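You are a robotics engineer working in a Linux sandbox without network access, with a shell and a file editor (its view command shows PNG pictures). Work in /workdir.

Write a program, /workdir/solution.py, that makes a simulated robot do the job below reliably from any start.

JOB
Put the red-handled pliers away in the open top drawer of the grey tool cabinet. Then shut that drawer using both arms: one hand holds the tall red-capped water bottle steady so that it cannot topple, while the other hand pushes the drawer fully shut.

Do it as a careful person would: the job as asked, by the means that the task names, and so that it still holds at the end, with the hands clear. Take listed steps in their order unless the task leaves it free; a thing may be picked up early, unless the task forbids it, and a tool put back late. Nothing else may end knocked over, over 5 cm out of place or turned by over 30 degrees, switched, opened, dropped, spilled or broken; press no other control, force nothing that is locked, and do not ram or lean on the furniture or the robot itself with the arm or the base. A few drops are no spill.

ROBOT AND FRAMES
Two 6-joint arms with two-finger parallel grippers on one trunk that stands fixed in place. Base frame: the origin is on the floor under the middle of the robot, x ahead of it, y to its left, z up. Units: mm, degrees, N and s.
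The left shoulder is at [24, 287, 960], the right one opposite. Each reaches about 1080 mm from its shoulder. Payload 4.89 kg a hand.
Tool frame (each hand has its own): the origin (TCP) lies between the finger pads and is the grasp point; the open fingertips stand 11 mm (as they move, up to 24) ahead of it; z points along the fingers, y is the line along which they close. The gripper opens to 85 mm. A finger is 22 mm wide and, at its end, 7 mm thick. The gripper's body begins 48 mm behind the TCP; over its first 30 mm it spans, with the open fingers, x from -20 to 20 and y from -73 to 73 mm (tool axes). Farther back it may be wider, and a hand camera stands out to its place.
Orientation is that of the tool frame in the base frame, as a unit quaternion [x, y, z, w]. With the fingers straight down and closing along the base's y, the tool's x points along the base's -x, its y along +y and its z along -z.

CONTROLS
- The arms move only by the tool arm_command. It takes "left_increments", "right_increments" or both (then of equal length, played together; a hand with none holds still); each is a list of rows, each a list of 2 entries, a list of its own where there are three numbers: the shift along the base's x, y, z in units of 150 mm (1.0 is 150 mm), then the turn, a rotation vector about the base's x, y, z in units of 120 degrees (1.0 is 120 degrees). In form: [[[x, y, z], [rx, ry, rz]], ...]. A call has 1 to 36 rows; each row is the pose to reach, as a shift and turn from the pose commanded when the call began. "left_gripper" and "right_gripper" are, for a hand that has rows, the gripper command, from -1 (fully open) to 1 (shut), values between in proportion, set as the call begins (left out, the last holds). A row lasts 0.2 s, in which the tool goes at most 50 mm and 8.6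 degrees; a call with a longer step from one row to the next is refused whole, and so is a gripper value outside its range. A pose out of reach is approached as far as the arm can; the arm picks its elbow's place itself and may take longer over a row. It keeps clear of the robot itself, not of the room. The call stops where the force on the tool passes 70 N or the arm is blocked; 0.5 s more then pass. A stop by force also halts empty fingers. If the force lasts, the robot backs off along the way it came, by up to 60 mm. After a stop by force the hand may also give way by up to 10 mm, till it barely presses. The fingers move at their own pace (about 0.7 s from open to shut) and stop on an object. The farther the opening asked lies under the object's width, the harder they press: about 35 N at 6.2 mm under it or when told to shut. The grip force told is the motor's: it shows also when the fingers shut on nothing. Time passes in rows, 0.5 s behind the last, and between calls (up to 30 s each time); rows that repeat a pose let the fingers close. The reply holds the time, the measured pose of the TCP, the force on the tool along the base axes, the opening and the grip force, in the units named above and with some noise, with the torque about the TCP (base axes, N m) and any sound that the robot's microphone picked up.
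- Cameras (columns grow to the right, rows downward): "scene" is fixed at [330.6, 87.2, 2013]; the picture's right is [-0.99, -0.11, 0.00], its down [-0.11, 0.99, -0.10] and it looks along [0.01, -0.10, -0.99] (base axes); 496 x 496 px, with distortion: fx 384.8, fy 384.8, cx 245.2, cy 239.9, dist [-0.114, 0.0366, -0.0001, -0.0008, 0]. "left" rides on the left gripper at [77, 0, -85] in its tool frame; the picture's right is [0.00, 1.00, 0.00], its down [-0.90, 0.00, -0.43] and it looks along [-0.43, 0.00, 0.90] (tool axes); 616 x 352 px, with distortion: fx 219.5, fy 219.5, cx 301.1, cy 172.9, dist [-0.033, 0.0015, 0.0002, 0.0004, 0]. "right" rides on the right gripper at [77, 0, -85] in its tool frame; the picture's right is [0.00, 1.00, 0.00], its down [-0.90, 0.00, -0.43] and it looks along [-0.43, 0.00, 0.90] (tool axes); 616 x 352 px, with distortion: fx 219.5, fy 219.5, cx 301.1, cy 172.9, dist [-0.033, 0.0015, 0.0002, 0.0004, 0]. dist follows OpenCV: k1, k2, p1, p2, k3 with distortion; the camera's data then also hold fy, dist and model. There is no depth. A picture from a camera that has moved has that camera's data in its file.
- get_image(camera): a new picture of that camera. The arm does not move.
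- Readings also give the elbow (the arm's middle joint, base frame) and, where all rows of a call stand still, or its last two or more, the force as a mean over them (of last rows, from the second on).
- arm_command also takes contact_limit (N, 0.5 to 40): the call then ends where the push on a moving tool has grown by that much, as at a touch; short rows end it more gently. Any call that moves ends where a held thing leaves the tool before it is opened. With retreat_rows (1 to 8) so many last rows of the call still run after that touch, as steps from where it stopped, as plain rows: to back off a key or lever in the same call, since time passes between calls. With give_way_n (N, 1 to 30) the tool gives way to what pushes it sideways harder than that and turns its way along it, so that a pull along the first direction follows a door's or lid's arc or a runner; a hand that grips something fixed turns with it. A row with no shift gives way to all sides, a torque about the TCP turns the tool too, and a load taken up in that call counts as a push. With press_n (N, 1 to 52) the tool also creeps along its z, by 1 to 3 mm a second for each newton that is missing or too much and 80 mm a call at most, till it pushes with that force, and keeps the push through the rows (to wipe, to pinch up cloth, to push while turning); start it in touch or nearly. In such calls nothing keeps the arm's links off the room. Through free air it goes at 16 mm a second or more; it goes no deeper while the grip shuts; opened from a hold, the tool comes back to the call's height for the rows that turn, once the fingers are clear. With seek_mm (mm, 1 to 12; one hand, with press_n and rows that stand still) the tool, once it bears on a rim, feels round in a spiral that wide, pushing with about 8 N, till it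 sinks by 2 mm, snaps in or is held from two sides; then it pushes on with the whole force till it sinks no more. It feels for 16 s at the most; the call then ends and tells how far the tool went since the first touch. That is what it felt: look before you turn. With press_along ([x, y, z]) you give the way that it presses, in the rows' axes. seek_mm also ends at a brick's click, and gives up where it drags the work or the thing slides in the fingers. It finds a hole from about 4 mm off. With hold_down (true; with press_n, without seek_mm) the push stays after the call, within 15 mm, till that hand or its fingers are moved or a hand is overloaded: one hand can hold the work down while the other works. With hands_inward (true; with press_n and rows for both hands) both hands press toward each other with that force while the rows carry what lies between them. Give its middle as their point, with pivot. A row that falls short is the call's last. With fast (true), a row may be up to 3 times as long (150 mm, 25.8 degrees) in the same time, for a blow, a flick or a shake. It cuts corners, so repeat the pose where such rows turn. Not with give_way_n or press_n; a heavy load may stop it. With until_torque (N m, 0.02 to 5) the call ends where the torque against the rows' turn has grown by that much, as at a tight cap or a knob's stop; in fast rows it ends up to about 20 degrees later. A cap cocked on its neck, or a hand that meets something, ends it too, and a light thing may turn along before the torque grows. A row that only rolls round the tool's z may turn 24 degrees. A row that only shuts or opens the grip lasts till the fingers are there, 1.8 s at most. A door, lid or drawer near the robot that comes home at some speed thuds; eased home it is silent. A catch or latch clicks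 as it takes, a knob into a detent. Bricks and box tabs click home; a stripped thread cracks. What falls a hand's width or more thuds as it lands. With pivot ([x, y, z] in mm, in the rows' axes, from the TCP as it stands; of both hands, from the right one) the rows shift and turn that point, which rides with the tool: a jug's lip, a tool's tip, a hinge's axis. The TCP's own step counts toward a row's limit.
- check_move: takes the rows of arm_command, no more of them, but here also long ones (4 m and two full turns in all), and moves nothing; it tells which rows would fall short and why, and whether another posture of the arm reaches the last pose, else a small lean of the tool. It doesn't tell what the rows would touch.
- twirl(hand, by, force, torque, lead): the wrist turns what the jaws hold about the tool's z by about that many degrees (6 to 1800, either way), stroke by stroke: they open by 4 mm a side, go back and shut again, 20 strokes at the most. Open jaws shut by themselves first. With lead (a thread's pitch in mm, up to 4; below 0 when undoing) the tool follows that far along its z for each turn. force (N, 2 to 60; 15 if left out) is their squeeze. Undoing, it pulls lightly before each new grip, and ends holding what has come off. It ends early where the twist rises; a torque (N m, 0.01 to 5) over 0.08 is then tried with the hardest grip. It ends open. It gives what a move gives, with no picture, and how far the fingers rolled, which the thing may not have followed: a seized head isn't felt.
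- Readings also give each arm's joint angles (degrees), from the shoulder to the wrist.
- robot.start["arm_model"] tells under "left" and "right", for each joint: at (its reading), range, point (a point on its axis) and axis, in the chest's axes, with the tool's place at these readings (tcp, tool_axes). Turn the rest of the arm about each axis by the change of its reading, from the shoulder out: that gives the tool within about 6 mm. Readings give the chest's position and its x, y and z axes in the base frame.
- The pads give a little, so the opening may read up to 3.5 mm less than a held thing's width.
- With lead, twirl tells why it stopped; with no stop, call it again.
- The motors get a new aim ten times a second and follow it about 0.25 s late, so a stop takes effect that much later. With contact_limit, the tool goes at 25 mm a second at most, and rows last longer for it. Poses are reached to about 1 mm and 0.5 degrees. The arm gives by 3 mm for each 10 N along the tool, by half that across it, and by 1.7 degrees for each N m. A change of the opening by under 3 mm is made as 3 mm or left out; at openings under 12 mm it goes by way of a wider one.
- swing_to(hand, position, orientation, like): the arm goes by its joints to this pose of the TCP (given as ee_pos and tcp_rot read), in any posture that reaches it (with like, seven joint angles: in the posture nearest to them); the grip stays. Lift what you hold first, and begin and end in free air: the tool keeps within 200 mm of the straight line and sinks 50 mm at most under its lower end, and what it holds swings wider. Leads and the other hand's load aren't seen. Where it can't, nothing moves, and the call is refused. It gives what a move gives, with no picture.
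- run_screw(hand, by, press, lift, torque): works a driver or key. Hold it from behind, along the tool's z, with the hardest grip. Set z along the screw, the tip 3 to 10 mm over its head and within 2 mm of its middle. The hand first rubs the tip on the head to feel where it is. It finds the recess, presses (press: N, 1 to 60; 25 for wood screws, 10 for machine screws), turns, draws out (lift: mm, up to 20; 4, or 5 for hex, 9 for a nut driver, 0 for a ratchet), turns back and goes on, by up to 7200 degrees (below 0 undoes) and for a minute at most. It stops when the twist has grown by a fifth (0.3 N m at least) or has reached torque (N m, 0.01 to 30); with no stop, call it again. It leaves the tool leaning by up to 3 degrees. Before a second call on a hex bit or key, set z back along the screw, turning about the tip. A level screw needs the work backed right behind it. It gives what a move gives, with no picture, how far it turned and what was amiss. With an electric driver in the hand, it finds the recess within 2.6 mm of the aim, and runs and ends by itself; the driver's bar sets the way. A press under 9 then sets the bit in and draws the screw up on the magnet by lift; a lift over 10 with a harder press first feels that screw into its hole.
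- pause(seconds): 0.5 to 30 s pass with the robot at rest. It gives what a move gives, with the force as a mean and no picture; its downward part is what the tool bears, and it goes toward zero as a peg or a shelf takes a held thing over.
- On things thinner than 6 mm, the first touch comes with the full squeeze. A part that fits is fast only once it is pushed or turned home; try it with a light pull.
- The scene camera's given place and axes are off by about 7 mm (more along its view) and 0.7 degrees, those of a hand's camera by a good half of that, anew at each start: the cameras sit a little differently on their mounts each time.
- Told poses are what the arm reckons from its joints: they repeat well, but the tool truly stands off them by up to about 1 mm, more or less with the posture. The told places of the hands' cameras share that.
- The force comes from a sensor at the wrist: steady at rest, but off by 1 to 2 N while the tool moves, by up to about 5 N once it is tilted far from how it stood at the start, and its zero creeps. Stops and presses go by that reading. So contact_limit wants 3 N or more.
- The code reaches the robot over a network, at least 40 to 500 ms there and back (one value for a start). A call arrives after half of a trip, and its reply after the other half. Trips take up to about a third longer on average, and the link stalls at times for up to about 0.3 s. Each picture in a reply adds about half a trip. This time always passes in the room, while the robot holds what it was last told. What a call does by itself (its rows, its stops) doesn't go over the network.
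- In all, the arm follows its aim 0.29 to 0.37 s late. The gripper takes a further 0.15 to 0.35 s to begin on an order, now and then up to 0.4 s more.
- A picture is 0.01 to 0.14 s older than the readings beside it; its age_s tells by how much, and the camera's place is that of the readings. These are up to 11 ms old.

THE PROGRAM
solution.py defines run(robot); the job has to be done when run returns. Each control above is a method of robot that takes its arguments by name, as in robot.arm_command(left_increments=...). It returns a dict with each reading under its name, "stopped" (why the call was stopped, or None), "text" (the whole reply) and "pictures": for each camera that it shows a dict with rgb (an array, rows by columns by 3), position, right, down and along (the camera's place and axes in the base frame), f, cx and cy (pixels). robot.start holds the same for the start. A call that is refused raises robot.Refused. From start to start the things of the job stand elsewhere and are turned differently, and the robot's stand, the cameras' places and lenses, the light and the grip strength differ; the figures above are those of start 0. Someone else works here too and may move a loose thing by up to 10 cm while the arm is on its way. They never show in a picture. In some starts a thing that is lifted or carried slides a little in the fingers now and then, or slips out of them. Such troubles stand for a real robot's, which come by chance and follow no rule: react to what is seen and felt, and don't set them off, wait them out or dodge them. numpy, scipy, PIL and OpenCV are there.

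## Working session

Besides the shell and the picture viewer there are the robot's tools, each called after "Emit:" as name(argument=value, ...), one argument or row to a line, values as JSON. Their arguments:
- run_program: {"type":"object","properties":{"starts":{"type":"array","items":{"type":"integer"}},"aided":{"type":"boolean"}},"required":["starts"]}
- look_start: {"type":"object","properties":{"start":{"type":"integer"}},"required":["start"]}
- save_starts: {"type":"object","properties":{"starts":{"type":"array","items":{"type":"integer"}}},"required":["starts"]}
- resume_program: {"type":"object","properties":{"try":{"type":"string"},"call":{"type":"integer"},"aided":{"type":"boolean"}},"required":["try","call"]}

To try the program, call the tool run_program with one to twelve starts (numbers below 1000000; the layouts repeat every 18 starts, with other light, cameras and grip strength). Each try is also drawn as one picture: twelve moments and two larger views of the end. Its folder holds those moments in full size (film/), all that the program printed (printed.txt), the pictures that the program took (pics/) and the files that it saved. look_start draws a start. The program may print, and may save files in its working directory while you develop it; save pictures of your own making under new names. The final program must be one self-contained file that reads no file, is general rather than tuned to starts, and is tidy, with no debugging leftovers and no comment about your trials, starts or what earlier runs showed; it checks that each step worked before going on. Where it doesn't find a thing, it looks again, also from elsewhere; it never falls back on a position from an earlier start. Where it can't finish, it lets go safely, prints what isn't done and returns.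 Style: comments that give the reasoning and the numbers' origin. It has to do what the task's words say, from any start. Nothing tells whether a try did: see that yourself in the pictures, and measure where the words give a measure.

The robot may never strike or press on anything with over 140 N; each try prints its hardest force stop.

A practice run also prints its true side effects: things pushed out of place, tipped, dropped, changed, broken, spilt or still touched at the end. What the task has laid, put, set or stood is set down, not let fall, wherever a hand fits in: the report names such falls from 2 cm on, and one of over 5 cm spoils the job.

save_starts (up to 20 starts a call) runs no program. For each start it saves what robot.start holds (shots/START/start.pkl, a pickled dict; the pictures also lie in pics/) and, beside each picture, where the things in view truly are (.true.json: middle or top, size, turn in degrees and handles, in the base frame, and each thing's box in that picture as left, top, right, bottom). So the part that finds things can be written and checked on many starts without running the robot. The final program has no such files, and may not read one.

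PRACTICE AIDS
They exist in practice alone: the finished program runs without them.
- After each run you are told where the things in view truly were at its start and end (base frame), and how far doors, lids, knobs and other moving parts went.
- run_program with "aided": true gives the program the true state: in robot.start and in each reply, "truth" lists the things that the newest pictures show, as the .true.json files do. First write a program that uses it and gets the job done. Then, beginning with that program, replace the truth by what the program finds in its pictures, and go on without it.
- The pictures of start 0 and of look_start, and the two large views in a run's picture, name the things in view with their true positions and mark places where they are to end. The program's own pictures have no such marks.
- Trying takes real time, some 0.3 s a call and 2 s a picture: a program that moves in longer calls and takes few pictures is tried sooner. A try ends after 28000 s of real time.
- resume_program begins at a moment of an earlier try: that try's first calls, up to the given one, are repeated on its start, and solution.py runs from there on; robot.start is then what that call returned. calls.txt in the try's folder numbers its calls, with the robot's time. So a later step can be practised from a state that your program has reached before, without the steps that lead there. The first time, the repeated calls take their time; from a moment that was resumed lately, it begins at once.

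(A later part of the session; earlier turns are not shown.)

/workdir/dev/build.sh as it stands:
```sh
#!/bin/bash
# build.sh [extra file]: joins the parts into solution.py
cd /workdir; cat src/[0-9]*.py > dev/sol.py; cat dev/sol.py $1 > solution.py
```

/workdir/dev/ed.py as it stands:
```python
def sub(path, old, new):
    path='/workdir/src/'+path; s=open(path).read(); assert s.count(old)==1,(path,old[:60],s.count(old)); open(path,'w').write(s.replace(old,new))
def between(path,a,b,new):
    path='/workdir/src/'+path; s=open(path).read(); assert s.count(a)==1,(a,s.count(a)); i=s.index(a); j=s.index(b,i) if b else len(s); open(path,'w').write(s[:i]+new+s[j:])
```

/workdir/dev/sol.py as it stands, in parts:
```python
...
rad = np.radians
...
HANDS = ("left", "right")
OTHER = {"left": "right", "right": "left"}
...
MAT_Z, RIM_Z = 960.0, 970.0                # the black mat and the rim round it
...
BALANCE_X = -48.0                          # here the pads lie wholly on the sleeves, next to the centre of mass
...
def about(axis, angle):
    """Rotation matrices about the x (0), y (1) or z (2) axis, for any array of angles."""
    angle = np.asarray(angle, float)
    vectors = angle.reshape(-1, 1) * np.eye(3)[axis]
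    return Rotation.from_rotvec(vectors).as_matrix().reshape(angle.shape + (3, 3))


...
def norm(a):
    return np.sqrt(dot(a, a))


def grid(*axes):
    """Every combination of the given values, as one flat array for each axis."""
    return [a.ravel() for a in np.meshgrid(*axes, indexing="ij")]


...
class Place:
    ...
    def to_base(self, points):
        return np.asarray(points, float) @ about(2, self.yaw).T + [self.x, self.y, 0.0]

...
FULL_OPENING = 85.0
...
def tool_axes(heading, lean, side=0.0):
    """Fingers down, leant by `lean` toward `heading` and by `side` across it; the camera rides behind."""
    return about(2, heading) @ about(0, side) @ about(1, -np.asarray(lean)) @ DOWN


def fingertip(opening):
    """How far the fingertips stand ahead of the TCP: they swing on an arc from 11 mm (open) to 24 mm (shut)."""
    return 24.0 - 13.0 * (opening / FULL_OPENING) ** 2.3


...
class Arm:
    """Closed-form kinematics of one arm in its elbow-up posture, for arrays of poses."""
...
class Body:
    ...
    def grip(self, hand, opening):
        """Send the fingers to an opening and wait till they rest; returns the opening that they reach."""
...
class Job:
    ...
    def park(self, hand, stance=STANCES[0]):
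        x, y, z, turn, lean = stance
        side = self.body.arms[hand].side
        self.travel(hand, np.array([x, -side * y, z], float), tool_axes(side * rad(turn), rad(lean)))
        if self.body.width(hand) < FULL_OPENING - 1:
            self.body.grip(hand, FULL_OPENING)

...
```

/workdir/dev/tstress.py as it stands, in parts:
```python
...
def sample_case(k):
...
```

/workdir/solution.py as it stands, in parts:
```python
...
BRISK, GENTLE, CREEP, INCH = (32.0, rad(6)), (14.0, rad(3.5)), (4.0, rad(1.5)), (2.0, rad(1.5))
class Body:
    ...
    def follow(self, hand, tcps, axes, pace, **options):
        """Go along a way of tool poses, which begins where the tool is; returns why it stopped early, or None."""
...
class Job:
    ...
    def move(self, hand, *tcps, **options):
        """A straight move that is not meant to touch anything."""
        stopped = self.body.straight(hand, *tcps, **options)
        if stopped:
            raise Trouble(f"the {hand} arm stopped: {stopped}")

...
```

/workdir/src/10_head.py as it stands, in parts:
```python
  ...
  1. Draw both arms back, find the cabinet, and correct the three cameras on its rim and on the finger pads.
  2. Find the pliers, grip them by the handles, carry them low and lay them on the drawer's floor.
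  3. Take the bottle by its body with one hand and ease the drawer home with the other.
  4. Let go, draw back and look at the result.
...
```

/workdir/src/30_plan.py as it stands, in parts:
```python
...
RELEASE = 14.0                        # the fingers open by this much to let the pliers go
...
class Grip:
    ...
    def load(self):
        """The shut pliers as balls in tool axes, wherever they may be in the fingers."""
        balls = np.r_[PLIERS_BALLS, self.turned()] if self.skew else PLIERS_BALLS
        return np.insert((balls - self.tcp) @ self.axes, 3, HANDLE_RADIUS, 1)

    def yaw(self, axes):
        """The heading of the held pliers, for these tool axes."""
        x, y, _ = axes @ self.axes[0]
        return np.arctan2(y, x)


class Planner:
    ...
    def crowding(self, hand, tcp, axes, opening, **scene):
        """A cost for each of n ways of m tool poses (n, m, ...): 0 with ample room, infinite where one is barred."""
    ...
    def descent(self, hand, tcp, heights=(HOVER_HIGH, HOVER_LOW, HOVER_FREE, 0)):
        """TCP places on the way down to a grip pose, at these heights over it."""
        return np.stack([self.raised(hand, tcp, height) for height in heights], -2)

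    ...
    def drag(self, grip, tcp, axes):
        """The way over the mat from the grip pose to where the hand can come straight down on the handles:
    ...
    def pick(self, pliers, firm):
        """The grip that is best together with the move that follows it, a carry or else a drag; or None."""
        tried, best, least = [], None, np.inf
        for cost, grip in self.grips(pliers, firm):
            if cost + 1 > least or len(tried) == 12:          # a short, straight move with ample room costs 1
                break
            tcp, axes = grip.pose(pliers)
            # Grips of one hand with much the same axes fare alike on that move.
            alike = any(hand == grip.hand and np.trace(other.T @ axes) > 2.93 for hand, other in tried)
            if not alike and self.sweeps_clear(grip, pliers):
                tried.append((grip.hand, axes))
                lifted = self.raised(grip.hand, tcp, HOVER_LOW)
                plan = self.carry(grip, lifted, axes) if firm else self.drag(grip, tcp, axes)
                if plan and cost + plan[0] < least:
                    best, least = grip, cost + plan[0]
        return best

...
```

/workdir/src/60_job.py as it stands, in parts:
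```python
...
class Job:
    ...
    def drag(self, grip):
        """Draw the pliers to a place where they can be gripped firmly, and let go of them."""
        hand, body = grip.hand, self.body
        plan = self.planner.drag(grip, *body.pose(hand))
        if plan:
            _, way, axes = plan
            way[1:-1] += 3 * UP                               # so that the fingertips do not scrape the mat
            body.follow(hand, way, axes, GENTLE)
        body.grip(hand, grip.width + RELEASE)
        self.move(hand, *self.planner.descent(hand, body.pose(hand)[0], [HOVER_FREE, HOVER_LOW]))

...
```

```bash
cd /workdir/dev; cat > /tmp/e1.py <<'EOF'
import sys; sys.path.insert(0,'/workdir/dev')
from ed import *
between('30_plan.py','    def drag(self, grip, tcp, axes):','    def sweeps_clear','''    def drag(self, grip, tcp, axes):
        """The way over the mat from the grip pose to where a hand can come square on the handles:
        (cost, TCP places, axes), or None."""
        u, v, turn = grid(np.arange(-160, 161, 40), np.arange(-240, 241, 40), rad(np.arange(-60, 61, 20)))
        ends = self.world.cabinet.to_base(np.c_[u, v, 0 * u + MAT_Z + grip.tcp[2]])
        part = np.linspace(0, 1, 10)[:, None]
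        way, way_axes = tcp + part * (ends[:, None] - tcp), about(2, turn[:, None] * part[:, 0]) @ axes
        # The first pose is left out: the pliers may lie closer to something than any way may pass.
        cost = self.crowding(grip.hand, way[:, 1:], way_axes[:, 1:], grip.width + RELEASE, load=grip.load())
        free = np.flatnonzero(np.isfinite(cost))
        if not len(free):
            return None
        way, way_axes, headings = way[free], way_axes[free], grip.yaw(axes) + turn[free, None]
        upright = np.array([BALANCE_X, 0, 1.5 + fingertip(grip.width)])
        again = way[:, -1] + way_axes[:, -1] @ ((upright - grip.tcp) @ grip.axes)
        parked = self.joints_now(OTHER[grip.hand])            # both arms wait at the same joint angles
        regrips = [self.crowding(hand, self.descent(hand, again), tool_axes(headings + flip, lean), FULL_OPENING,
                                 other=parked) + (lean / rad(30)) ** 2
                   for hand, flip, lean in product(HANDS, (0, np.pi), rad([0, 24]))]
        cost = cost[free] + norm(way[:, -1] - tcp) / 200 + np.abs(turn[free]) / 2 + 2 * np.min(regrips, 0)
        best = np.argmin(cost)
        return (cost[best], way[best], way_axes[best]) if np.isfinite(cost[best]) else None

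''')
EOF
python /tmp/e1.py; ./build.sh; python - <<'EOF'
import sys; sys.path.insert(0,'/workdir/dev')
from tdrag import *
s,w,pl=sample_case(59); arms={h:Arm(h,s) for h in HANDS}; Q=park(arms); print({h:np.degrees(q).round() for h,q in Q.items()})
EOF
time python tdrag.py "[59,86,94]+list(range(-18,0))" v
```

```text
{'left': array([  6., -36., 101.,  90.,  86.,  -8.]), 'right': array([  6., -36., 101.,  90.,  86.,  -8.])}
59 5 ok 0.5 [('left', -34, 48, -29, 'drag', 101, 3.0), ('left', -48, 24, 0, 'carry', 0.9)]
86 14 ok 0.4 [('right', 12, 48, -50, 'drag', 124, 7.4), ('left', -48, 16, 0, 'carry', 1.4)]
94 4 ok 0.6 [('left', -48, 40, 10, 'drag', 55, 1.9), ('left', -48, 24, 0, 'carry', 1.9)]
-4 14 ok 1.1 [('left', -48, 48, 20, 'drag', 225, 1.6), ('right', -48, 0, 0, 'carry', 1.0)]
-3 15 ok 0.5 [('left', -48, 40, -10, 'drag', 114, 0.9), ('left', -48, 0, 0, 'carry', 0.8)]
21 ok 21 with drag 5 t max/mean 5.4 1.0666666666666669
real	0m19.672s
user	0m35.459s
sys	0m3.049s
```

```bash
cd /workdir/dev; time python tdrag.py "list(range(180))"; time python tdrag.py "list(range(1000,1144))"
```

```text
41 5 NOGRIP 0.0 []
68 14 NOGRIP 0.0 []
180 ok 178 with drag 18 t max/mean 7.4 1.3022222222222222
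1010 2 NOGRIP 0.3 []
1012 4 NOGRIP 0.2 []
1029 3 NOMOVE 1.0 []
1040 14 NOGRIP 0.1 []
1101 3 NOGRIP 0.1 []
1108 10 NOMOVE 0.3 []
1138 4 NOGRIP 0.1 []
1139 5 NOMOVE 0.4 []
144 ok 136 with drag 39 t max/mean 14.2 2.6354166666666665
real	3m2.351s
user	5m32.225s
sys	0m23.019s

real	4m30.649s
user	8m11.771s
sys	0m38.986s
```

```bash
cd /workdir/dev; cat > /tmp/e2.py <<'EOF'
import sys; sys.path.insert(0,'/workdir/dev')
from ed import *
sub('30_plan.py',"way_axes[:, 1:], grip.width + RELEASE, load=grip.load())","way_axes[:, 1:], grip.opening, load=grip.load())")
sub('60_job.py','''        """Draw the pliers to a place where they can be gripped firmly, and let go of them."""
''','''        """Draw the pliers to a place where they can be gripped firmly, and let go of them. If they slip out on
        the way, they just stay lying there; the next look tells how far they came."""
''')
sub('60_job.py','''            body.follow(hand, way, axes, GENTLE)
        body.grip(hand, grip.width + RELEASE)
''','''            body.follow(hand, way, axes, GENTLE)
        body.grip(hand, grip.opening)
''')
sub('10_head.py','''  2. Find the pliers, grip them by the handles, carry them low and lay them on the drawer's floor.
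''','''  2. Find the pliers, grip them square by the handles, carry them low and lay them on the drawer's floor. Where no
     hand can get such a grip, first draw them over the mat to a better place.
''')
EOF
python /tmp/e2.py; ./build.sh; awk 'length>120{print FILENAME": "FNR}' ../solution.py; python unused.py; time python tdrag.py "[59,86,94]+list(range(-18,0))" v; cat exp7.py
```

```text
unused def run
unused def __init__
unused def __init__
unused def __init__
unused def __init__
unused def __init__
undefined set()
59 5 ok 0.5 [('left', -34, 48, -29, 'drag', 101, 3.0), ('left', -48, 24, 0, 'carry', 0.9)]
86 14 ok 0.7 [('right', 12, 48, -50, 'drag', 170, 7.6), ('left', -48, 24, 0, 'carry', 1.2)]
94 4 ok 0.6 [('left', -48, 40, 10, 'drag', 55, 1.9), ('left', -48, 24, 0, 'carry', 1.9)]
-4 14 ok 1.1 [('left', -48, 48, 20, 'drag', 225, 1.6), ('right', -48, 0, 0, 'carry', 1.0)]
-3 15 ok 0.5 [('left', -48, 40, -10, 'drag', 114, 1.1), ('left', -48, 0, 0, 'carry', 0.8)]
21 ok 21 with drag 5 t max/mean 5.3 1.0333333333333332


_run=run
def run(robot):
    oc=Body.command; ol=Job.lay; ot=Job.take; state={'on':False}
    def command(self,hand,rows,**o):
        s=oc(self,hand,rows,**o); r=self.readings
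        if state['on'] and (len(rows)>1 or o): print('   ',r['t'],len(rows),list(o),np.round(r[hand+'_ee_pos']),'w',r[hand+'_width'],'gf',r[hand+'_grip_force'],'F',r[hand+'_contact_force'],'M',r[hand+'_moment'],s)
        return s
    def take(self,grip,pliers):
        z=grip.axes[:,2]
        print('TAKE',grip.hand,'along',grip.along,'z',np.round(z,2),'y',np.round(grip.axes[:,1],2),'skew',round(np.degrees(grip.skew)),'open',grip.opening,'w',round(grip.width,1),'at',round(pliers.place.x),round(pliers.place.y),round(np.degrees(pliers.place.yaw)),'spread',round(np.degrees(pliers.spread)))
        state['on']=True; r=ot(self,grip,pliers); print('  took',r,self.body.width(grip.hand)); state['on']=r; return r
    def lay(self,grip):
        r=ol(self,grip); state['on']=False; print('  laid',r); return r
    Body.command=command; Job.take=take; Job.lay=lay
    Job.shut_drawer=lambda self:None
    _run(robot)
real	0m19.029s
user	0m34.550s
sys	0m2.432s
```

Emit:
run_program(
  starts=[2055,2054,2072,2073],
)

```text
start 2055: the program ran to its end; ended at 188 s after 76 calls; force stops 0; side effects: none; picture: runs/032_start2055/film.png
truly, at the start (base frame, mm): pliers middle [796.0, -234.0, 968.0], turned 61.0 degrees; top tool cabinet drawer inside top [619.0, 17.0, 852.0], turned -135.0 degrees; deionized water bottle middle [696.0, -351.0, 1081.0], turned 160.0 degrees; top tool cabinet drawer middle [556.0, 80.0, 872.0], slid to 250.0 (shut 0.0, open 375.0); lid middle [696.0, -351.0, 1195.0], turned 160.0 degrees
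truly, at the end (base frame, mm): deionized water bottle middle [696.0, -351.0, 1081.0], turned 160.0 degrees; top tool cabinet drawer middle [733.0, -96.0, 872.0], slid to -0.0 (shut 0.0, open 375.0); lid middle [696.0, -351.0, 1195.0], turned 160.0 degrees
truly, parts that move: top tool cabinet drawer slides from 0 (shut) to 375 (open) mm: 250 at the start, 0 to 250 on the way, -0 at the end; second tool cabinet drawer slides from 0 (shut) to 375 (open) mm: 0 at the start, 0 to 0 on the way, 0 at the end; third tool cabinet drawer slides from 0 (shut) to 375 (open) mm: 0 at the start, 0 to 0 on the way, 0 at the end; fourth tool cabinet drawer slides from 0 (shut) to 375 (open) mm: 0 at the start, 0 to 0 on the way, 0 at the end
Done: the pliers are in the drawer, and it was shut while the bottle was held.

start 2054: the program ran to its end; ended at 224 s after 87 calls; force stops 0; side effects: none; picture: runs/032_start2054/film.png
truly, at the start (base frame, mm): pliers middle [921.0, -36.0, 968.0], turned 48.0 degrees; top tool cabinet drawer inside top [619.0, 17.0, 852.0], turned -135.0 degrees; deionized water bottle middle [789.0, -225.0, 1081.0], turned 7.0 degrees; top tool cabinet drawer middle [556.0, 80.0, 872.0], slid to 250.0 (shut 0.0, open 375.0); lid middle [789.0, -225.0, 1195.0], turned 6.0 degrees
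truly, at the end (base frame, mm): deionized water bottle middle [789.0, -225.0, 1081.0], turned 7.0 degrees; top tool cabinet drawer middle [733.0, -96.0, 872.0], slid to -0.0 (shut 0.0, open 375.0)
truly, parts that move: top tool cabinet drawer slides from 0 (shut) to 375 (open) mm: 250 at the start, 0 to 250 on the way, -0 at the end; second tool cabinet drawer slides from 0 (shut) to 375 (open) mm: 0 at the start, 0 to 0 on the way, 0 at the end; third tool cabinet drawer slides from 0 (shut) to 375 (open) mm: 0 at the start, 0 to 0 on the way, 0 at the end; fourth tool cabinet drawer slides from 0 (shut) to 375 (open) mm: 0 at the start, 0 to 0 on the way, 0 at the end
Done: the pliers are in the drawer, and it was shut while the bottle was held.

start 2072: the program ran to its end; ended at 151 s after 75 calls; force stops 0; side effects: none; picture: runs/032_start2072/film.png
truly, at the start (base frame, mm): pliers middle [921.0, -36.0, 968.0], turned 48.0 degrees; top tool cabinet drawer inside top [619.0, 17.0, 852.0], turned -135.0 degrees; deionized water bottle middle [789.0, -225.0, 1081.0], turned 6.0 degrees; top tool cabinet drawer middle [556.0, 80.0, 872.0], slid to 250.0 (shut 0.0, open 375.0); lid middle [789.0, -225.0, 1195.0], turned 6.0 degrees
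truly, at the end (base frame, mm): deionized water bottle middle [789.0, -225.0, 1081.0], turned 6.0 degrees; top tool cabinet drawer middle [733.0, -96.0, 872.0], slid to -0.0 (shut 0.0, open 375.0)
truly, parts that move: top tool cabinet drawer slides from 0 (shut) to 375 (open) mm: 250 at the start, 0 to 250 on the way, -0 at the end; second tool cabinet drawer slides from 0 (shut) to 375 (open) mm: 0 at the start, 0 to 0 on the way, 0 at the end; third tool cabinet drawer slides from 0 (shut) to 375 (open) mm: 0 at the start, 0 to 0 on the way, 0 at the end; fourth tool cabinet drawer slides from 0 (shut) to 375 (open) mm: 0 at the start, 0 to 0 on the way, 0 at the end
The pliers slipped out of the fingers and fell; looking for them.
Done: the pliers are in the drawer, and it was shut while the bottle was held.

start 2073: the program ran to its end; ended at 240 s after 91 calls; force stops 0; side effects: none; picture: runs/032_start2073/film.png
truly, at the start (base frame, mm): pliers middle [796.0, -234.0, 968.0], turned 61.0 degrees; top tool cabinet drawer inside top [619.0, 17.0, 852.0], turned -135.0 degrees; deionized water bottle middle [696.0, -351.0, 1081.0], turned 161.0 degrees; top tool cabinet drawer middle [556.0, 80.0, 872.0], slid to 250.0 (shut 0.0, open 375.0); lid middle [696.0, -351.0, 1195.0], turned 160.0 degrees
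truly, at the end (base frame, mm): deionized water bottle middle [696.0, -351.0, 1081.0], turned 160.0 degrees; top tool cabinet drawer middle [733.0, -96.0, 872.0], slid to -0.0 (shut 0.0, open 375.0); lid middle [696.0, -351.0, 1195.0], turned 160.0 degrees
truly, parts that move: top tool cabinet drawer slides from 0 (shut) to 375 (open) mm: 250 at the start, 0 to 250 on the way, -0 at the end; second tool cabinet drawer slides from 0 (shut) to 375 (open) mm: 0 at the start, 0 to 0 on the way, 0 at the end; third tool cabinet drawer slides from 0 (shut) to 375 (open) mm: 0 at the start, 0 to 0 on the way, 0 at the end
The pliers slipped out of the fingers and fell; looking for them.
Done: the pliers are in the drawer, and it was shut while the bottle was held.
```

View /workdir/runs/032_start2073/film.png

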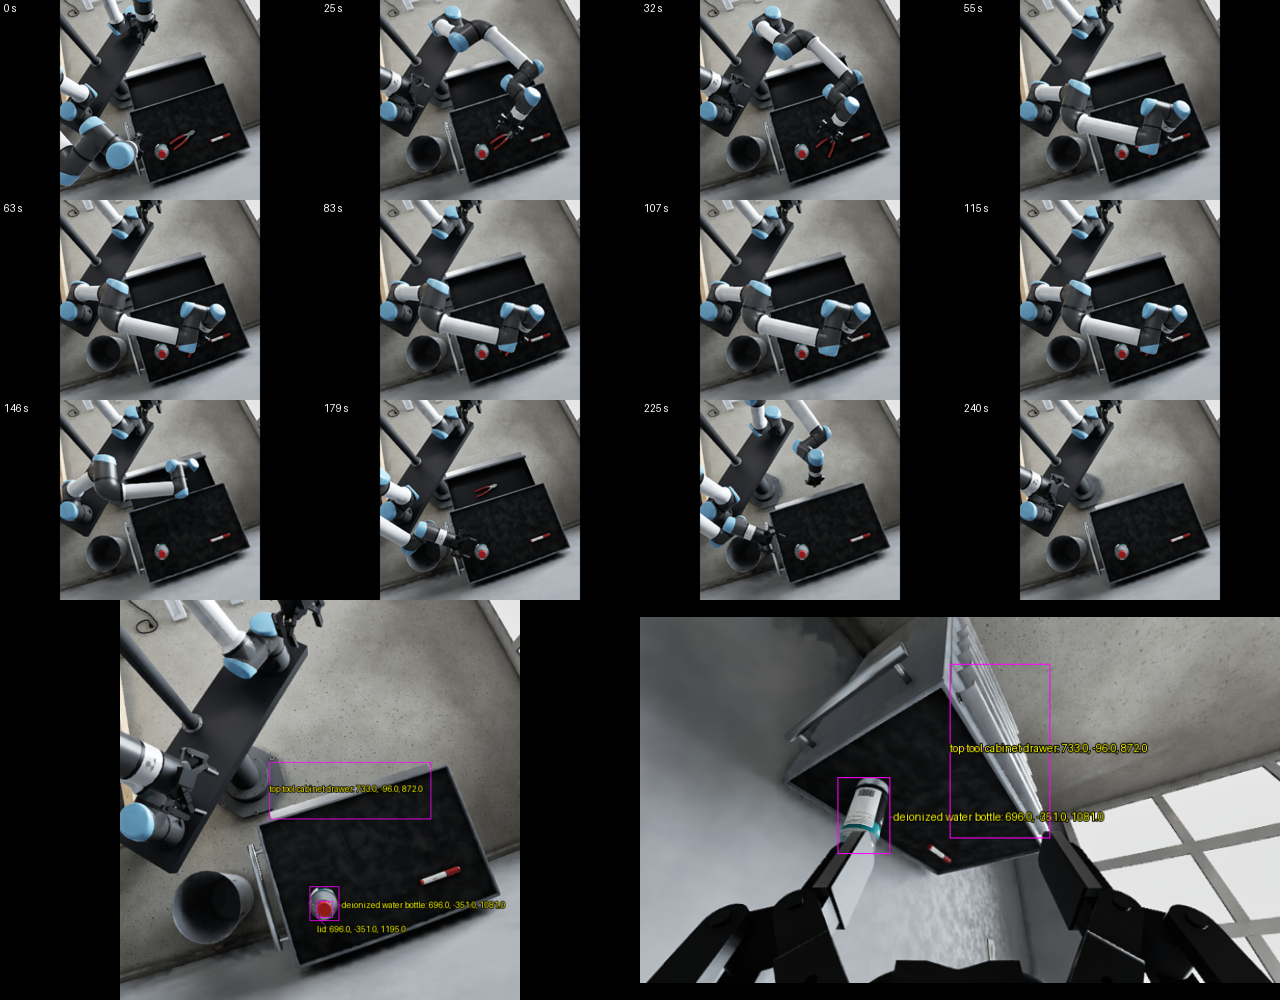

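```bash
cd /workdir/runs/032_start2072; cat calls.txt | cut -c1-230 | sed -n 1,60p; ls . pics
```

```text
1 2.4 s arm_command
2 5.1 s arm_command
3 8.1 s arm_command
4 10.9 s arm_command
5 10.9 s get_image
6 11.0 s get_image
7 11.1 s get_image
8 21.3 s arm_command
9 21.4 s get_image
10 21.4 s get_image
11 26.8 s arm_command
12 26.8 s get_image
13 26.9 s get_image
14 30.7 s arm_command
15 37.0 s arm_command
16 37.0 s get_image
17 37.1 s get_image
18 37.2 s get_image
19 45.3 s arm_command
20 45.3 s get_image
21 45.4 s get_image
22 50.8 s arm_command
23 50.8 s get_image
24 50.9 s get_image
25 55.3 s arm_command
26 57.4 s arm_command
27 58.2 s arm_command
28 58.2 s get_image
29 61.6 s arm_command
30 66.8 s arm_command
31 68.6 s arm_command
32 69.4 s arm_command
33 70.2 s arm_command
34 71.9 s arm_command
35 72.7 s arm_command
36 75.1 s arm_command
37 80.5 s arm_command
38 81.9 s arm_command
39 82.7 s arm_command
40 82.8 s get_image
41 82.9 s get_image
42 83.0 s get_image
43 88.5 s arm_command
44 88.5 s get_image
45 93.2 s arm_command
46 93.3 s get_image
47 93.4 s get_image
48 93.5 s get_image
49 98.6 s arm_command
50 98.6 s get_image
51 100.7 s arm_command
52 100.8 s get_image
53 102.5 s arm_command
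54 102.5 s get_image
55 105.5 s arm_command
56 106.7 s arm_command
57 107.6 s arm_command
58 109.5 s arm_command
59 110.3 s arm_command
60 113.7 s arm_command
.:
calls.txt
film
film.png
pics
printed.txt
solution.py

pics:
000_left.json
000_left.png
000_right.json
000_right.png
000_scene.json
000_scene.png
007_scene.json
007_scene.png
008_left.json
008_left.png
009_right.json
009_right.png
012_scene.json
012_scene.png
013_left.json
013_left.png
016_scene.json
016_scene.png
017_left.json
017_left.png
021_scene.json
021_scene.png
022_left.json
022_left.png
023_right.json
023_right.png
026_scene.json
026_scene.png
027_left.json
027_left.png
030_scene.json
030_scene.png
031_left.json
031_left.png
036_left.json
036_left.png
051_scene.json
051_scene.png
052_left.json
052_left.png
053_right.json
053_right.png
056_left.json
056_left.png
058_scene.json
058_scene.png
059_left.json
059_left.png
060_right.json
060_right.png
063_right.json
063_right.png
065_right.json
065_right.png
067_scene.json
067_scene.png
091_scene.json
091_scene.png
092_left.json
092_left.png
093_right.json
093_right.png
```

```bash
cd /workdir/runs; python - <<'EOF'
from PIL import Image
import glob
def sheet(d,names,out,w=420):
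    ims=[Image.open(f'{d}/pics/{n}.png').convert('RGB') for n in names]
    ims=[i.resize((w,int(i.height*w/i.width))) for i in ims]
    cols=3; H=max(i.height for i in ims)
    S=Image.new('RGB',(cols*w,H*((len(ims)+cols-1)//cols)))
    for k,i in enumerate(ims): S.paste(i,(k%cols*w,k//cols*H))
    S.save(out)
sheet('032_start2072',['007_scene','021_scene','051_scene','031_left','036_left','056_left'],'/tmp/s1.png')
EOF
ls 032_start2073/pics | grep png | tr '\n' ' '; cut -c1-40 032_start2073/calls.txt | sed -n 1,66p | tr '\n' ';'
```

```text
000_left.png 000_right.png 000_scene.png 006_scene.png 007_left.png 008_right.png 011_scene.png 012_left.png 015_scene.png 016_left.png 021_scene.png 022_left.png 023_right.png 026_scene.png 027_right.png 030_scene.png 031_right.png 036_right.png 049_scene.png 050_left.png 051_right.png 054_scene.png 055_right.png 058_scene.png 059_right.png 064_right.png 074_right.png 079_scene.png 080_left.png 081_right.png 083_right.png 086_right.png 088_scene.png 111_scene.png 112_left.png 113_right.png 1 1.7 s arm_command;2 4.7 s arm_command;3 8.3 s arm_command;4 12.2 s arm_command;5 12.7 s get_image;6 13.6 s get_image;7 14.3 s get_image;8 24.6 s arm_command;9 25.1 s get_image;10 25.9 s get_image;11 31.9 s arm_command;12 32.5 s get_image;13 33.4 s get_image;14 37.9 s arm_command;15 44.2 s arm_command;16 44.8 s get_image;17 45.5 s get_image;18 46.3 s get_image;19 55.4 s arm_command;20 55.9 s get_image;21 56.6 s get_image;22 62.4 s arm_command;23 62.9 s get_image;24 63.7 s get_image;25 68.7 s arm_command;26 71.5 s arm_command;27 72.8 s arm_command;28 73.3 s get_image;29 76.4 s arm_command;30 77.8 s arm_command;31 79.1 s arm_command;32 81.2 s arm_command;33 82.7 s arm_command;34 85.9 s arm_command;35 92.2 s arm_command;36 94.1 s arm_command;37 95.6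 s arm_command;38 96.1 s get_image;39 96.8 s get_image;40 97.5 s get_image;41 107.1 s arm_command;42 107.6 s get_image;43 108.4 s get_image;44 114.3 s arm_command;45 114.8 s get_image;46 115.7 s get_image;47 120.7 s arm_command;48 123.5 s arm_command;49 124.8 s arm_command;50 125.3 s get_image;51 129.7 s arm_command;52 137.4 s arm_command;53 141.2 s arm_command;54 144.3 s arm_command;55 146.3 s arm_command;56 147.7 s arm_command;57 151.7 s arm_command;58 152.3 s get_image;59 161.3 s arm_command;60 163.2 s arm_command;61 164.6 s arm_command;62 165.2 s get_image;63 166.0 s get_image;64 166.8 s get_image;65 172.3 s arm_command;66 172.9 s get_image;
```

View /tmp/s1.png

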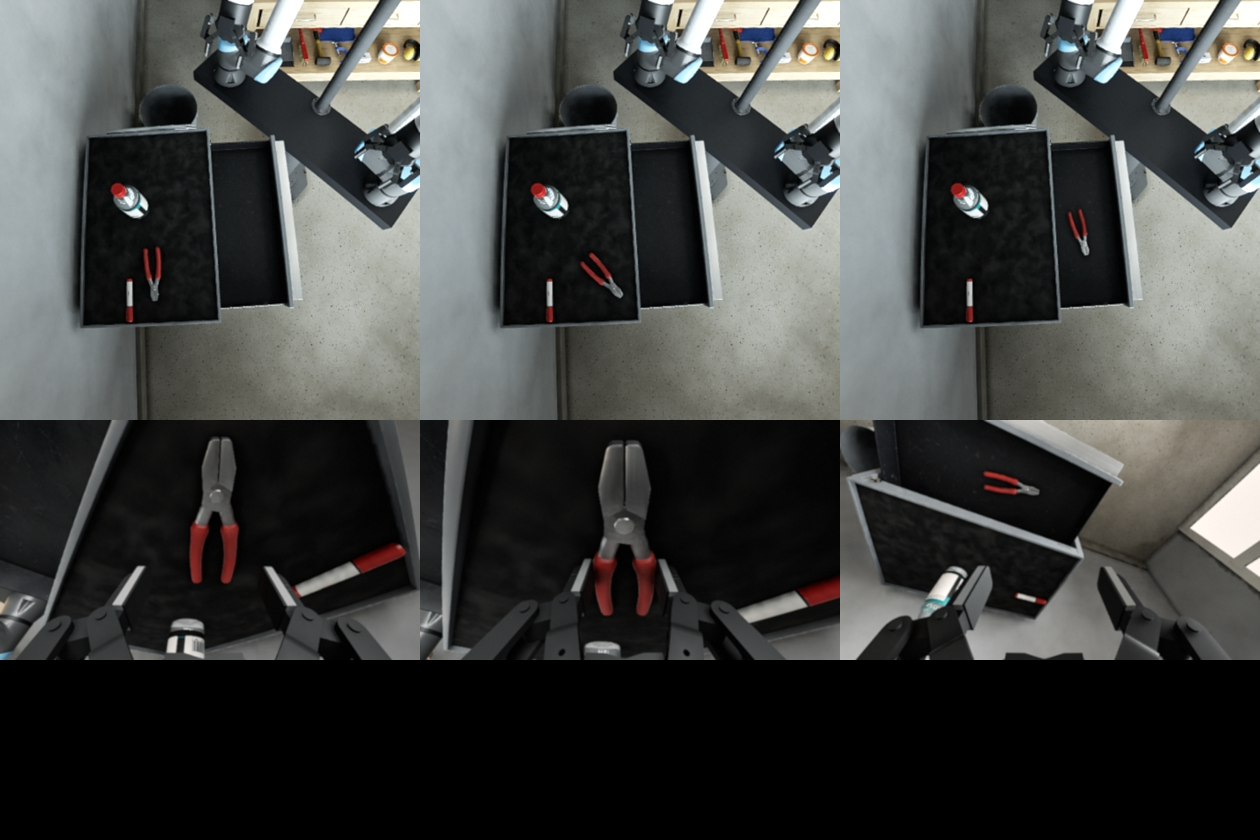

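```bash
cd /workdir/dev; cat > /tmp/e3.py <<'EOF'
import sys; sys.path.insert(0,'/workdir/dev')
from ed import *
sub('30_plan.py','''        """The grip that is best together with the move that follows it, a carry or else a drag; or None."""
''','''        """The grip that is best together with the move that follows it, which is a carry for a `firm` grip and a
        drag for any other; None if no grip allows that move."""
''')
EOF
python /tmp/e3.py; ./build.sh; awk 'length>120{print FILENAME": "FNR}' ../solution.py; python unused.py | grep -v "__init__\|def run"; python -m py_compile ../solution.py; cp ../solution.py v5.py; md5sum ../solution.py; grep -n -i "start\b.*[0-9]\{3\}\|trial\|earlier run\|debug\|TODO" ../solution.py
```

```text
undefined set()
b86867ffa0a21d326151d0bb2b1988c8  ../solution.py
457:            corners = np.repeat((start + part * (goal - start))[None], 100, 0)
```

Emit:
run_program(
  starts=[3006,3007,3008,3009,3010,3011,3012,3013,3014,3015,3016,3017],
)

```text
start 3006: the program ran to its end; ended at 127 s after 58 calls; force stops 0; side effects: none; picture: runs/033_start3006/film.png
truly, at the start (base frame, mm): pliers middle [594.0, 93.0, 968.0], turned 105.0 degrees; top tool cabinet drawer inside top [426.0, 0.0, 852.0], turned -90.0 degrees; deionized water bottle middle [685.0, -201.0, 1081.0], turned 121.0 degrees; top tool cabinet drawer middle [336.0, 0.0, 872.0], slid to 250.0 (shut 0.0, open 375.0); lid middle [685.0, -201.0, 1195.0], turned 121.0 degrees; marker pen middle [750.0, 57.0, 969.0], turned 90.0 degrees
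truly, at the end (base frame, mm): deionized water bottle middle [686.0, -202.0, 1081.0], turned 120.0 degrees; top tool cabinet drawer middle [586.0, 0.0, 872.0], slid to -0.0 (shut 0.0, open 375.0); lid middle [686.0, -202.0, 1195.0], turned 120.0 degrees
truly, parts that move: top tool cabinet drawer slides from 0 (shut) to 375 (open) mm: 250 at the start, 0 to 250 on the way, -0 at the end
Done: the pliers are in the drawer, and it was shut while the bottle was held.

start 3007: the program ran to its end; ended at 118 s after 58 calls; force stops 0; side effects: none; picture: runs/033_start3007/film.png
truly, at the start (base frame, mm): pliers middle [612.0, 295.0, 968.0], turned -29.0 degrees; top tool cabinet drawer inside top [476.0, 50.0, 852.0], turned -90.0 degrees; deionized water bottle middle [645.0, -245.0, 1081.0], turned 170.0 degrees; top tool cabinet drawer middle [386.0, 50.0, 872.0], slid to 250.0 (shut 0.0, open 375.0); lid middle [645.0, -245.0, 1195.0], turned 170.0 degrees
truly, at the end (base frame, mm): deionized water bottle middle [645.0, -245.0, 1081.0], turned 170.0 degrees; top tool cabinet drawer middle [636.0, 50.0, 872.0], slid to -0.0 (shut 0.0, open 375.0); lid middle [645.0, -245.0, 1195.0], turned 170.0 degrees
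truly, parts that move: top tool cabinet drawer slides from 0 (shut) to 375 (open) mm: 250 at the start, 0 to 250 on the way, -0 at the end; second tool cabinet drawer slides from 0 (shut) to 375 (open) mm: 0 at the start, 0 to 0 on the way, 0 at the end; third tool cabinet drawer slides from 0 (shut) to 375 (open) mm: 0 at the start, 0 to 0 on the way, 0 at the end; fourth tool cabinet drawer slides from 0 (shut) to 375 (open) mm: 0 at the start, 0 to 0 on the way, 0 at the end
Done: the pliers are in the drawer, and it was shut while the bottle was held.

start 3008: the program ran to its end; ended at 188 s after 76 calls; force stops 0; side effects: none; picture: runs/033_start3008/film.png
truly, at the start (base frame, mm): pliers middle [921.0, -36.0, 968.0], turned 48.0 degrees; top tool cabinet drawer inside top [619.0, 17.0, 852.0], turned -135.0 degrees; deionized water bottle middle [789.0, -225.0, 1081.0], turned 6.0 degrees; top tool cabinet drawer middle [556.0, 80.0, 872.0], slid to 250.0 (shut 0.0, open 375.0); lid middle [789.0, -225.0, 1195.0], turned 6.0 degrees
truly, at the end (base frame, mm): deionized water bottle middle [790.0, -225.0, 1081.0], turned 5.0 degrees; top tool cabinet drawer middle [733.0, -96.0, 872.0], slid to -0.0 (shut 0.0, open 375.0)
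truly, parts that move: top tool cabinet drawer slides from 0 (shut) to 375 (open) mm: 250 at the start, 0 to 250 on the way, -0 at the end; second tool cabinet drawer slides from 0 (shut) to 375 (open) mm: 0 at the start, 0 to 0 on the way, 0 at the end; third tool cabinet drawer slides from 0 (shut) to 375 (open) mm: 0 at the start, 0 to 0 on the way, 0 at the end; fourth tool cabinet drawer slides from 0 (shut) to 375 (open) mm: 0 at the start, 0 to 0 on the way, 0 at the end
Done: the pliers are in the drawer, and it was shut while the bottle was held.

start 3009: the program ran to its end; ended at 187 s after 88 calls; force stops 0; side effects: none; picture: runs/033_start3009/film.png
truly, at the start (base frame, mm): pliers middle [796.0, -234.0, 968.0], turned 61.0 degrees; top tool cabinet drawer inside top [619.0, 17.0, 852.0], turned -135.0 degrees; deionized water bottle middle [696.0, -351.0, 1081.0], turned 160.0 degrees; top tool cabinet drawer middle [556.0, 80.0, 872.0], slid to 250.0 (shut 0.0, open 375.0); lid middle [696.0, -351.0, 1195.0], turned 160.0 degrees
truly, at the end (base frame, mm): deionized water bottle middle [696.0, -351.0, 1081.0], turned 161.0 degrees; top tool cabinet drawer middle [733.0, -96.0, 872.0], slid to -0.0 (shut 0.0, open 375.0); lid middle [696.0, -351.0, 1195.0], turned 161.0 degrees
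truly, parts that move: top tool cabinet drawer slides from 0 (shut) to 375 (open) mm: 250 at the start, 0 to 250 on the way, -0 at the end; second tool cabinet drawer slides from 0 (shut) to 375 (open) mm: 0 at the start, 0 to 0 on the way, 0 at the end; third tool cabinet drawer slides from 0 (shut) to 375 (open) mm: 0 at the start, 0 to 0 on the way, 0 at the end; fourth tool cabinet drawer slides from 0 (shut) to 375 (open) mm: 0 at the start, 0 to 0 on the way, 0 at the end
Done: the pliers are in the drawer, and it was shut while the bottle was held.

start 3010: the program ran to its end; ended at 129 s after 58 calls; force stops 0; side effects: none; picture: runs/033_start3010/film.png
truly, at the start (base frame, mm): pliers middle [858.0, 7.0, 968.0], turned -132.0 degrees; top tool cabinet drawer inside top [619.0, -54.0, 852.0], turned -135.0 degrees; deionized water bottle middle [809.0, -207.0, 1081.0], turned -59.0 degrees; top tool cabinet drawer middle [556.0, 10.0, 872.0], slid to 250.0 (shut 0.0, open 375.0); lid middle [809.0, -207.0, 1195.0], turned -59.0 degrees
truly, at the end (base frame, mm): deionized water bottle middle [809.0, -207.0, 1081.0], turned -60.0 degrees; top tool cabinet drawer middle [733.0, -167.0, 872.0], slid to -0.0 (shut 0.0, open 375.0)
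truly, parts that move: top tool cabinet drawer slides from 0 (shut) to 375 (open) mm: 250 at the start, 0 to 250 on the way, -0 at the end; second tool cabinet drawer slides from 0 (shut) to 375 (open) mm: 0 at the start, 0 to 0 on the way, 0 at the end; third tool cabinet drawer slides from 0 (shut) to 375 (open) mm: 0 at the start, 0 to 0 on the way, 0 at the end; fourth tool cabinet drawer slides from 0 (shut) to 375 (open) mm: 0 at the start, 0 to 0 on the way, 0 at the end
Done: the pliers are in the drawer, and it was shut while the bottle was held.

start 3011: the program ran to its end; ended at 126 s after 58 calls; force stops 0; side effects: none; picture: runs/033_start3011/film.png
truly, at the start (base frame, mm): pliers middle [931.0, -102.0, 968.0], turned -72.0 degrees; top tool cabinet drawer inside top [690.0, -54.0, 852.0], turned -135.0 degrees; deionized water bottle middle [716.0, -221.0, 1081.0], turned 16.0 degrees; top tool cabinet drawer middle [627.0, 10.0, 872.0], slid to 250.0 (shut 0.0, open 375.0); lid middle [716.0, -221.0, 1195.0], turned 16.0 degrees
truly, at the end (base frame, mm): deionized water bottle middle [716.0, -221.0, 1081.0], turned 16.0 degrees; top tool cabinet drawer middle [803.0, -167.0, 872.0], slid to -0.0 (shut 0.0, open 375.0); lid middle [716.0, -221.0, 1195.0], turned 16.0 degrees
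truly, parts that move: top tool cabinet drawer slides from 0 (shut) to 375 (open) mm: 250 at the start, 0 to 250 on the way, -0 at the end; second tool cabinet drawer slides from 0 (shut) to 375 (open) mm: 0 at the start, 0 to 0 on the way, 0 at the end; third tool cabinet drawer slides from 0 (shut) to 375 (open) mm: 0 at the start, 0 to 0 on the way, 0 at the end; fourth tool cabinet drawer slides from 0 (shut) to 375 (open) mm: 0 at the start, 0 to 0 on the way, 0 at the end
Done: the pliers are in the drawer, and it was shut while the bottle was held.

start 3012: the program ran to its end; ended at 151 s after 69 calls; force stops 0; side effects: none; picture: runs/033_start3012/film.png
truly, at the start (base frame, mm): pliers middle [792.0, -103.0, 968.0], turned -96.0 degrees; top tool cabinet drawer inside top [690.0, -54.0, 852.0], turned -135.0 degrees; deionized water bottle middle [681.0, -404.0, 1081.0], turned 103.0 degrees; top tool cabinet drawer middle [627.0, 10.0, 872.0], slid to 250.0 (shut 0.0, open 375.0); lid middle [681.0, -404.0, 1195.0], turned 103.0 degrees
truly, at the end (base frame, mm): deionized water bottle middle [681.0, -404.0, 1081.0], turned 103.0 degrees; top tool cabinet drawer middle [803.0, -167.0, 872.0], slid to -0.0 (shut 0.0, open 375.0); lid middle [681.0, -404.0, 1195.0], turned 103.0 degrees
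truly, parts that move: top tool cabinet drawer slides from 0 (shut) to 375 (open) mm: 250 at the start, 0 to 250 on the way, -0 at the end; second tool cabinet drawer slides from 0 (shut) to 375 (open) mm: 0 at the start, 0 to 0 on the way, 0 at the end; third tool cabinet drawer slides from 0 (shut) to 375 (open) mm: 0 at the start, 0 to 0 on the way, 0 at the end
Done: the pliers are in the drawer, and it was shut while the bottle was held.

start 3013: the program ran to its end; ended at 121 s after 58 calls; force stops 0; side effects: none; picture: runs/033_start3013/film.png
truly, at the start (base frame, mm): pliers middle [920.0, -39.0, 968.0], turned -158.0 degrees; top tool cabinet drawer inside top [690.0, -54.0, 852.0], turned -135.0 degrees; deionized water bottle middle [658.0, -277.0, 1081.0], turned -25.0 degrees; top tool cabinet drawer middle [627.0, 10.0, 872.0], slid to 250.0 (shut 0.0, open 375.0); lid middle [658.0, -277.0, 1195.0], turned -25.0 degrees
truly, at the end (base frame, mm): deionized water bottle middle [659.0, -278.0, 1081.0], turned -26.0 degrees; top tool cabinet drawer middle [803.0, -167.0, 872.0], slid to -0.0 (shut 0.0, open 375.0); lid middle [659.0, -278.0, 1195.0], turned -26.0 degrees
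truly, parts that move: top tool cabinet drawer slides from 0 (shut) to 375 (open) mm: 250 at the start, 0 to 250 on the way, -0 at the end; second tool cabinet drawer slides from 0 (shut) to 375 (open) mm: 0 at the start, 0 to 0 on the way, 0 at the end; third tool cabinet drawer slides from 0 (shut) to 375 (open) mm: 0 at the start, 0 to 0 on the way, 0 at the end; fourth tool cabinet drawer slides from 0 (shut) to 375 (open) mm: 0 at the start, 0 to 0 on the way, 0 at the end
Done: the pliers are in the drawer, and it was shut while the bottle was held.

start 3014: the program ran to its end; ended at 134 s after 59 calls; force stops 0; side effects: none; picture: runs/033_start3014/film.png
truly, at the start (base frame, mm): pliers middle [876.0, -230.0, 968.0], turned -83.0 degrees; top tool cabinet drawer inside top [619.0, 17.0, 852.0], turned -135.0 degrees; deionized water bottle middle [662.0, -200.0, 1081.0], turned 130.0 degrees; top tool cabinet drawer middle [556.0, 80.0, 872.0], slid to 250.0 (shut 0.0, open 375.0); lid middle [662.0, -200.0, 1195.0], turned 130.0 degrees
truly, at the end (base frame, mm): deionized water bottle middle [662.0, -199.0, 1081.0], turned 131.0 degrees; top tool cabinet drawer middle [733.0, -96.0, 872.0], slid to -0.0 (shut 0.0, open 375.0); lid middle [662.0, -199.0, 1195.0], turned 131.0 degrees
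truly, parts that move: top tool cabinet drawer slides from 0 (shut) to 375 (open) mm: 250 at the start, 0 to 250 on the way, -0 at the end; second tool cabinet drawer slides from 0 (shut) to 375 (open) mm: 0 at the start, 0 to 0 on the way, 0 at the end; third tool cabinet drawer slides from 0 (shut) to 375 (open) mm: 0 at the start, 0 to 0 on the way, 0 at the end
Done: the pliers are in the drawer, and it was shut while the bottle was held.

start 3015: the program ran to its end; ended at 132 s after 58 calls; force stops 0; side effects: none; picture: runs/033_start3015/film.png
truly, at the start (base frame, mm): pliers middle [712.0, -143.0, 968.0], turned 98.0 degrees; top tool cabinet drawer inside top [619.0, -54.0, 852.0], turned -135.0 degrees; deionized water bottle middle [780.0, -444.0, 1081.0], turned 52.0 degrees; top tool cabinet drawer middle [556.0, 10.0, 872.0], slid to 250.0 (shut 0.0, open 375.0); lid middle [780.0, -444.0, 1195.0], turned 52.0 degrees
truly, at the end (base frame, mm): deionized water bottle middle [780.0, -444.0, 1081.0], turned 52.0 degrees; top tool cabinet drawer middle [733.0, -167.0, 872.0], slid to -0.0 (shut 0.0, open 375.0)
truly, parts that move: top tool cabinet drawer slides from 0 (shut) to 375 (open) mm: 250 at the start, 0 to 250 on the way, -0 at the end; second tool cabinet drawer slides from 0 (shut) to 375 (open) mm: 0 at the start, 0 to 0 on the way, 0 at the end; third tool cabinet drawer slides from 0 (shut) to 375 (open) mm: 0 at the start, 0 to 0 on the way, 0 at the end
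Done: the pliers are in the drawer, and it was shut while the bottle was held.

start 3016: the program ran to its end; ended at 124 s after 58 calls; force stops 0; side effects: none; picture: runs/033_start3016/film.png
truly, at the start (base frame, mm): pliers middle [910.0, 80.0, 968.0], turned 157.0 degrees; top tool cabinet drawer inside top [626.0, -100.0, 852.0], turned -90.0 degrees; deionized water bottle middle [791.0, -73.0, 1081.0], turned -171.0 degrees; top tool cabinet drawer middle [536.0, -100.0, 872.0], slid to 250.0 (shut 0.0, open 375.0); lid middle [791.0, -73.0, 1195.0], turned -172.0 degrees
truly, at the end (base frame, mm): deionized water bottle middle [791.0, -73.0, 1081.0], turned -171.0 degrees; top tool cabinet drawer middle [786.0, -100.0, 872.0], slid to -0.0 (shut 0.0, open 375.0)
truly, parts that move: top tool cabinet drawer slides from 0 (shut) to 375 (open) mm: 250 at the start, 0 to 250 on the way, -0 at the end; second tool cabinet drawer slides from 0 (shut) to 375 (open) mm: 0 at the start, 0 to 0 on the way, 0 at the end; third tool cabinet drawer slides from 0 (shut) to 375 (open) mm: 0 at the start, 0 to 0 on the way, 0 at the end; fourth tool cabinet drawer slides from 0 (shut) to 375 (open) mm: 0 at the start, 0 to 0 on the way, 0 at the end
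Done: the pliers are in the drawer, and it was shut while the bottle was held.

start 3017: the program ran to its end; ended at 160 s after 71 calls; force stops 0; side effects: none; picture: runs/033_start3017/film.png
truly, at the start (base frame, mm): pliers middle [587.0, 207.0, 968.0], turned -107.0 degrees; top tool cabinet drawer inside top [426.0, 0.0, 852.0], turned -90.0 degrees; deionized water bottle middle [750.0, -279.0, 1081.0], turned 42.0 degrees; top tool cabinet drawer middle [336.0, 0.0, 872.0], slid to 250.0 (shut 0.0, open 375.0); lid middle [750.0, -279.0, 1195.0], turned 42.0 degrees
truly, at the end (base frame, mm): deionized water bottle middle [750.0, -280.0, 1081.0], turned 41.0 degrees; top tool cabinet drawer middle [586.0, 0.0, 872.0], slid to -0.0 (shut 0.0, open 375.0); lid middle [750.0, -280.0, 1195.0], turned 41.0 degrees
truly, parts that move: top tool cabinet drawer slides from 0 (shut) to 375 (open) mm: 250 at the start, 0 to 250 on the way, -0 at the end
Done: the pliers are in the drawer, and it was shut while the bottle was held.
```

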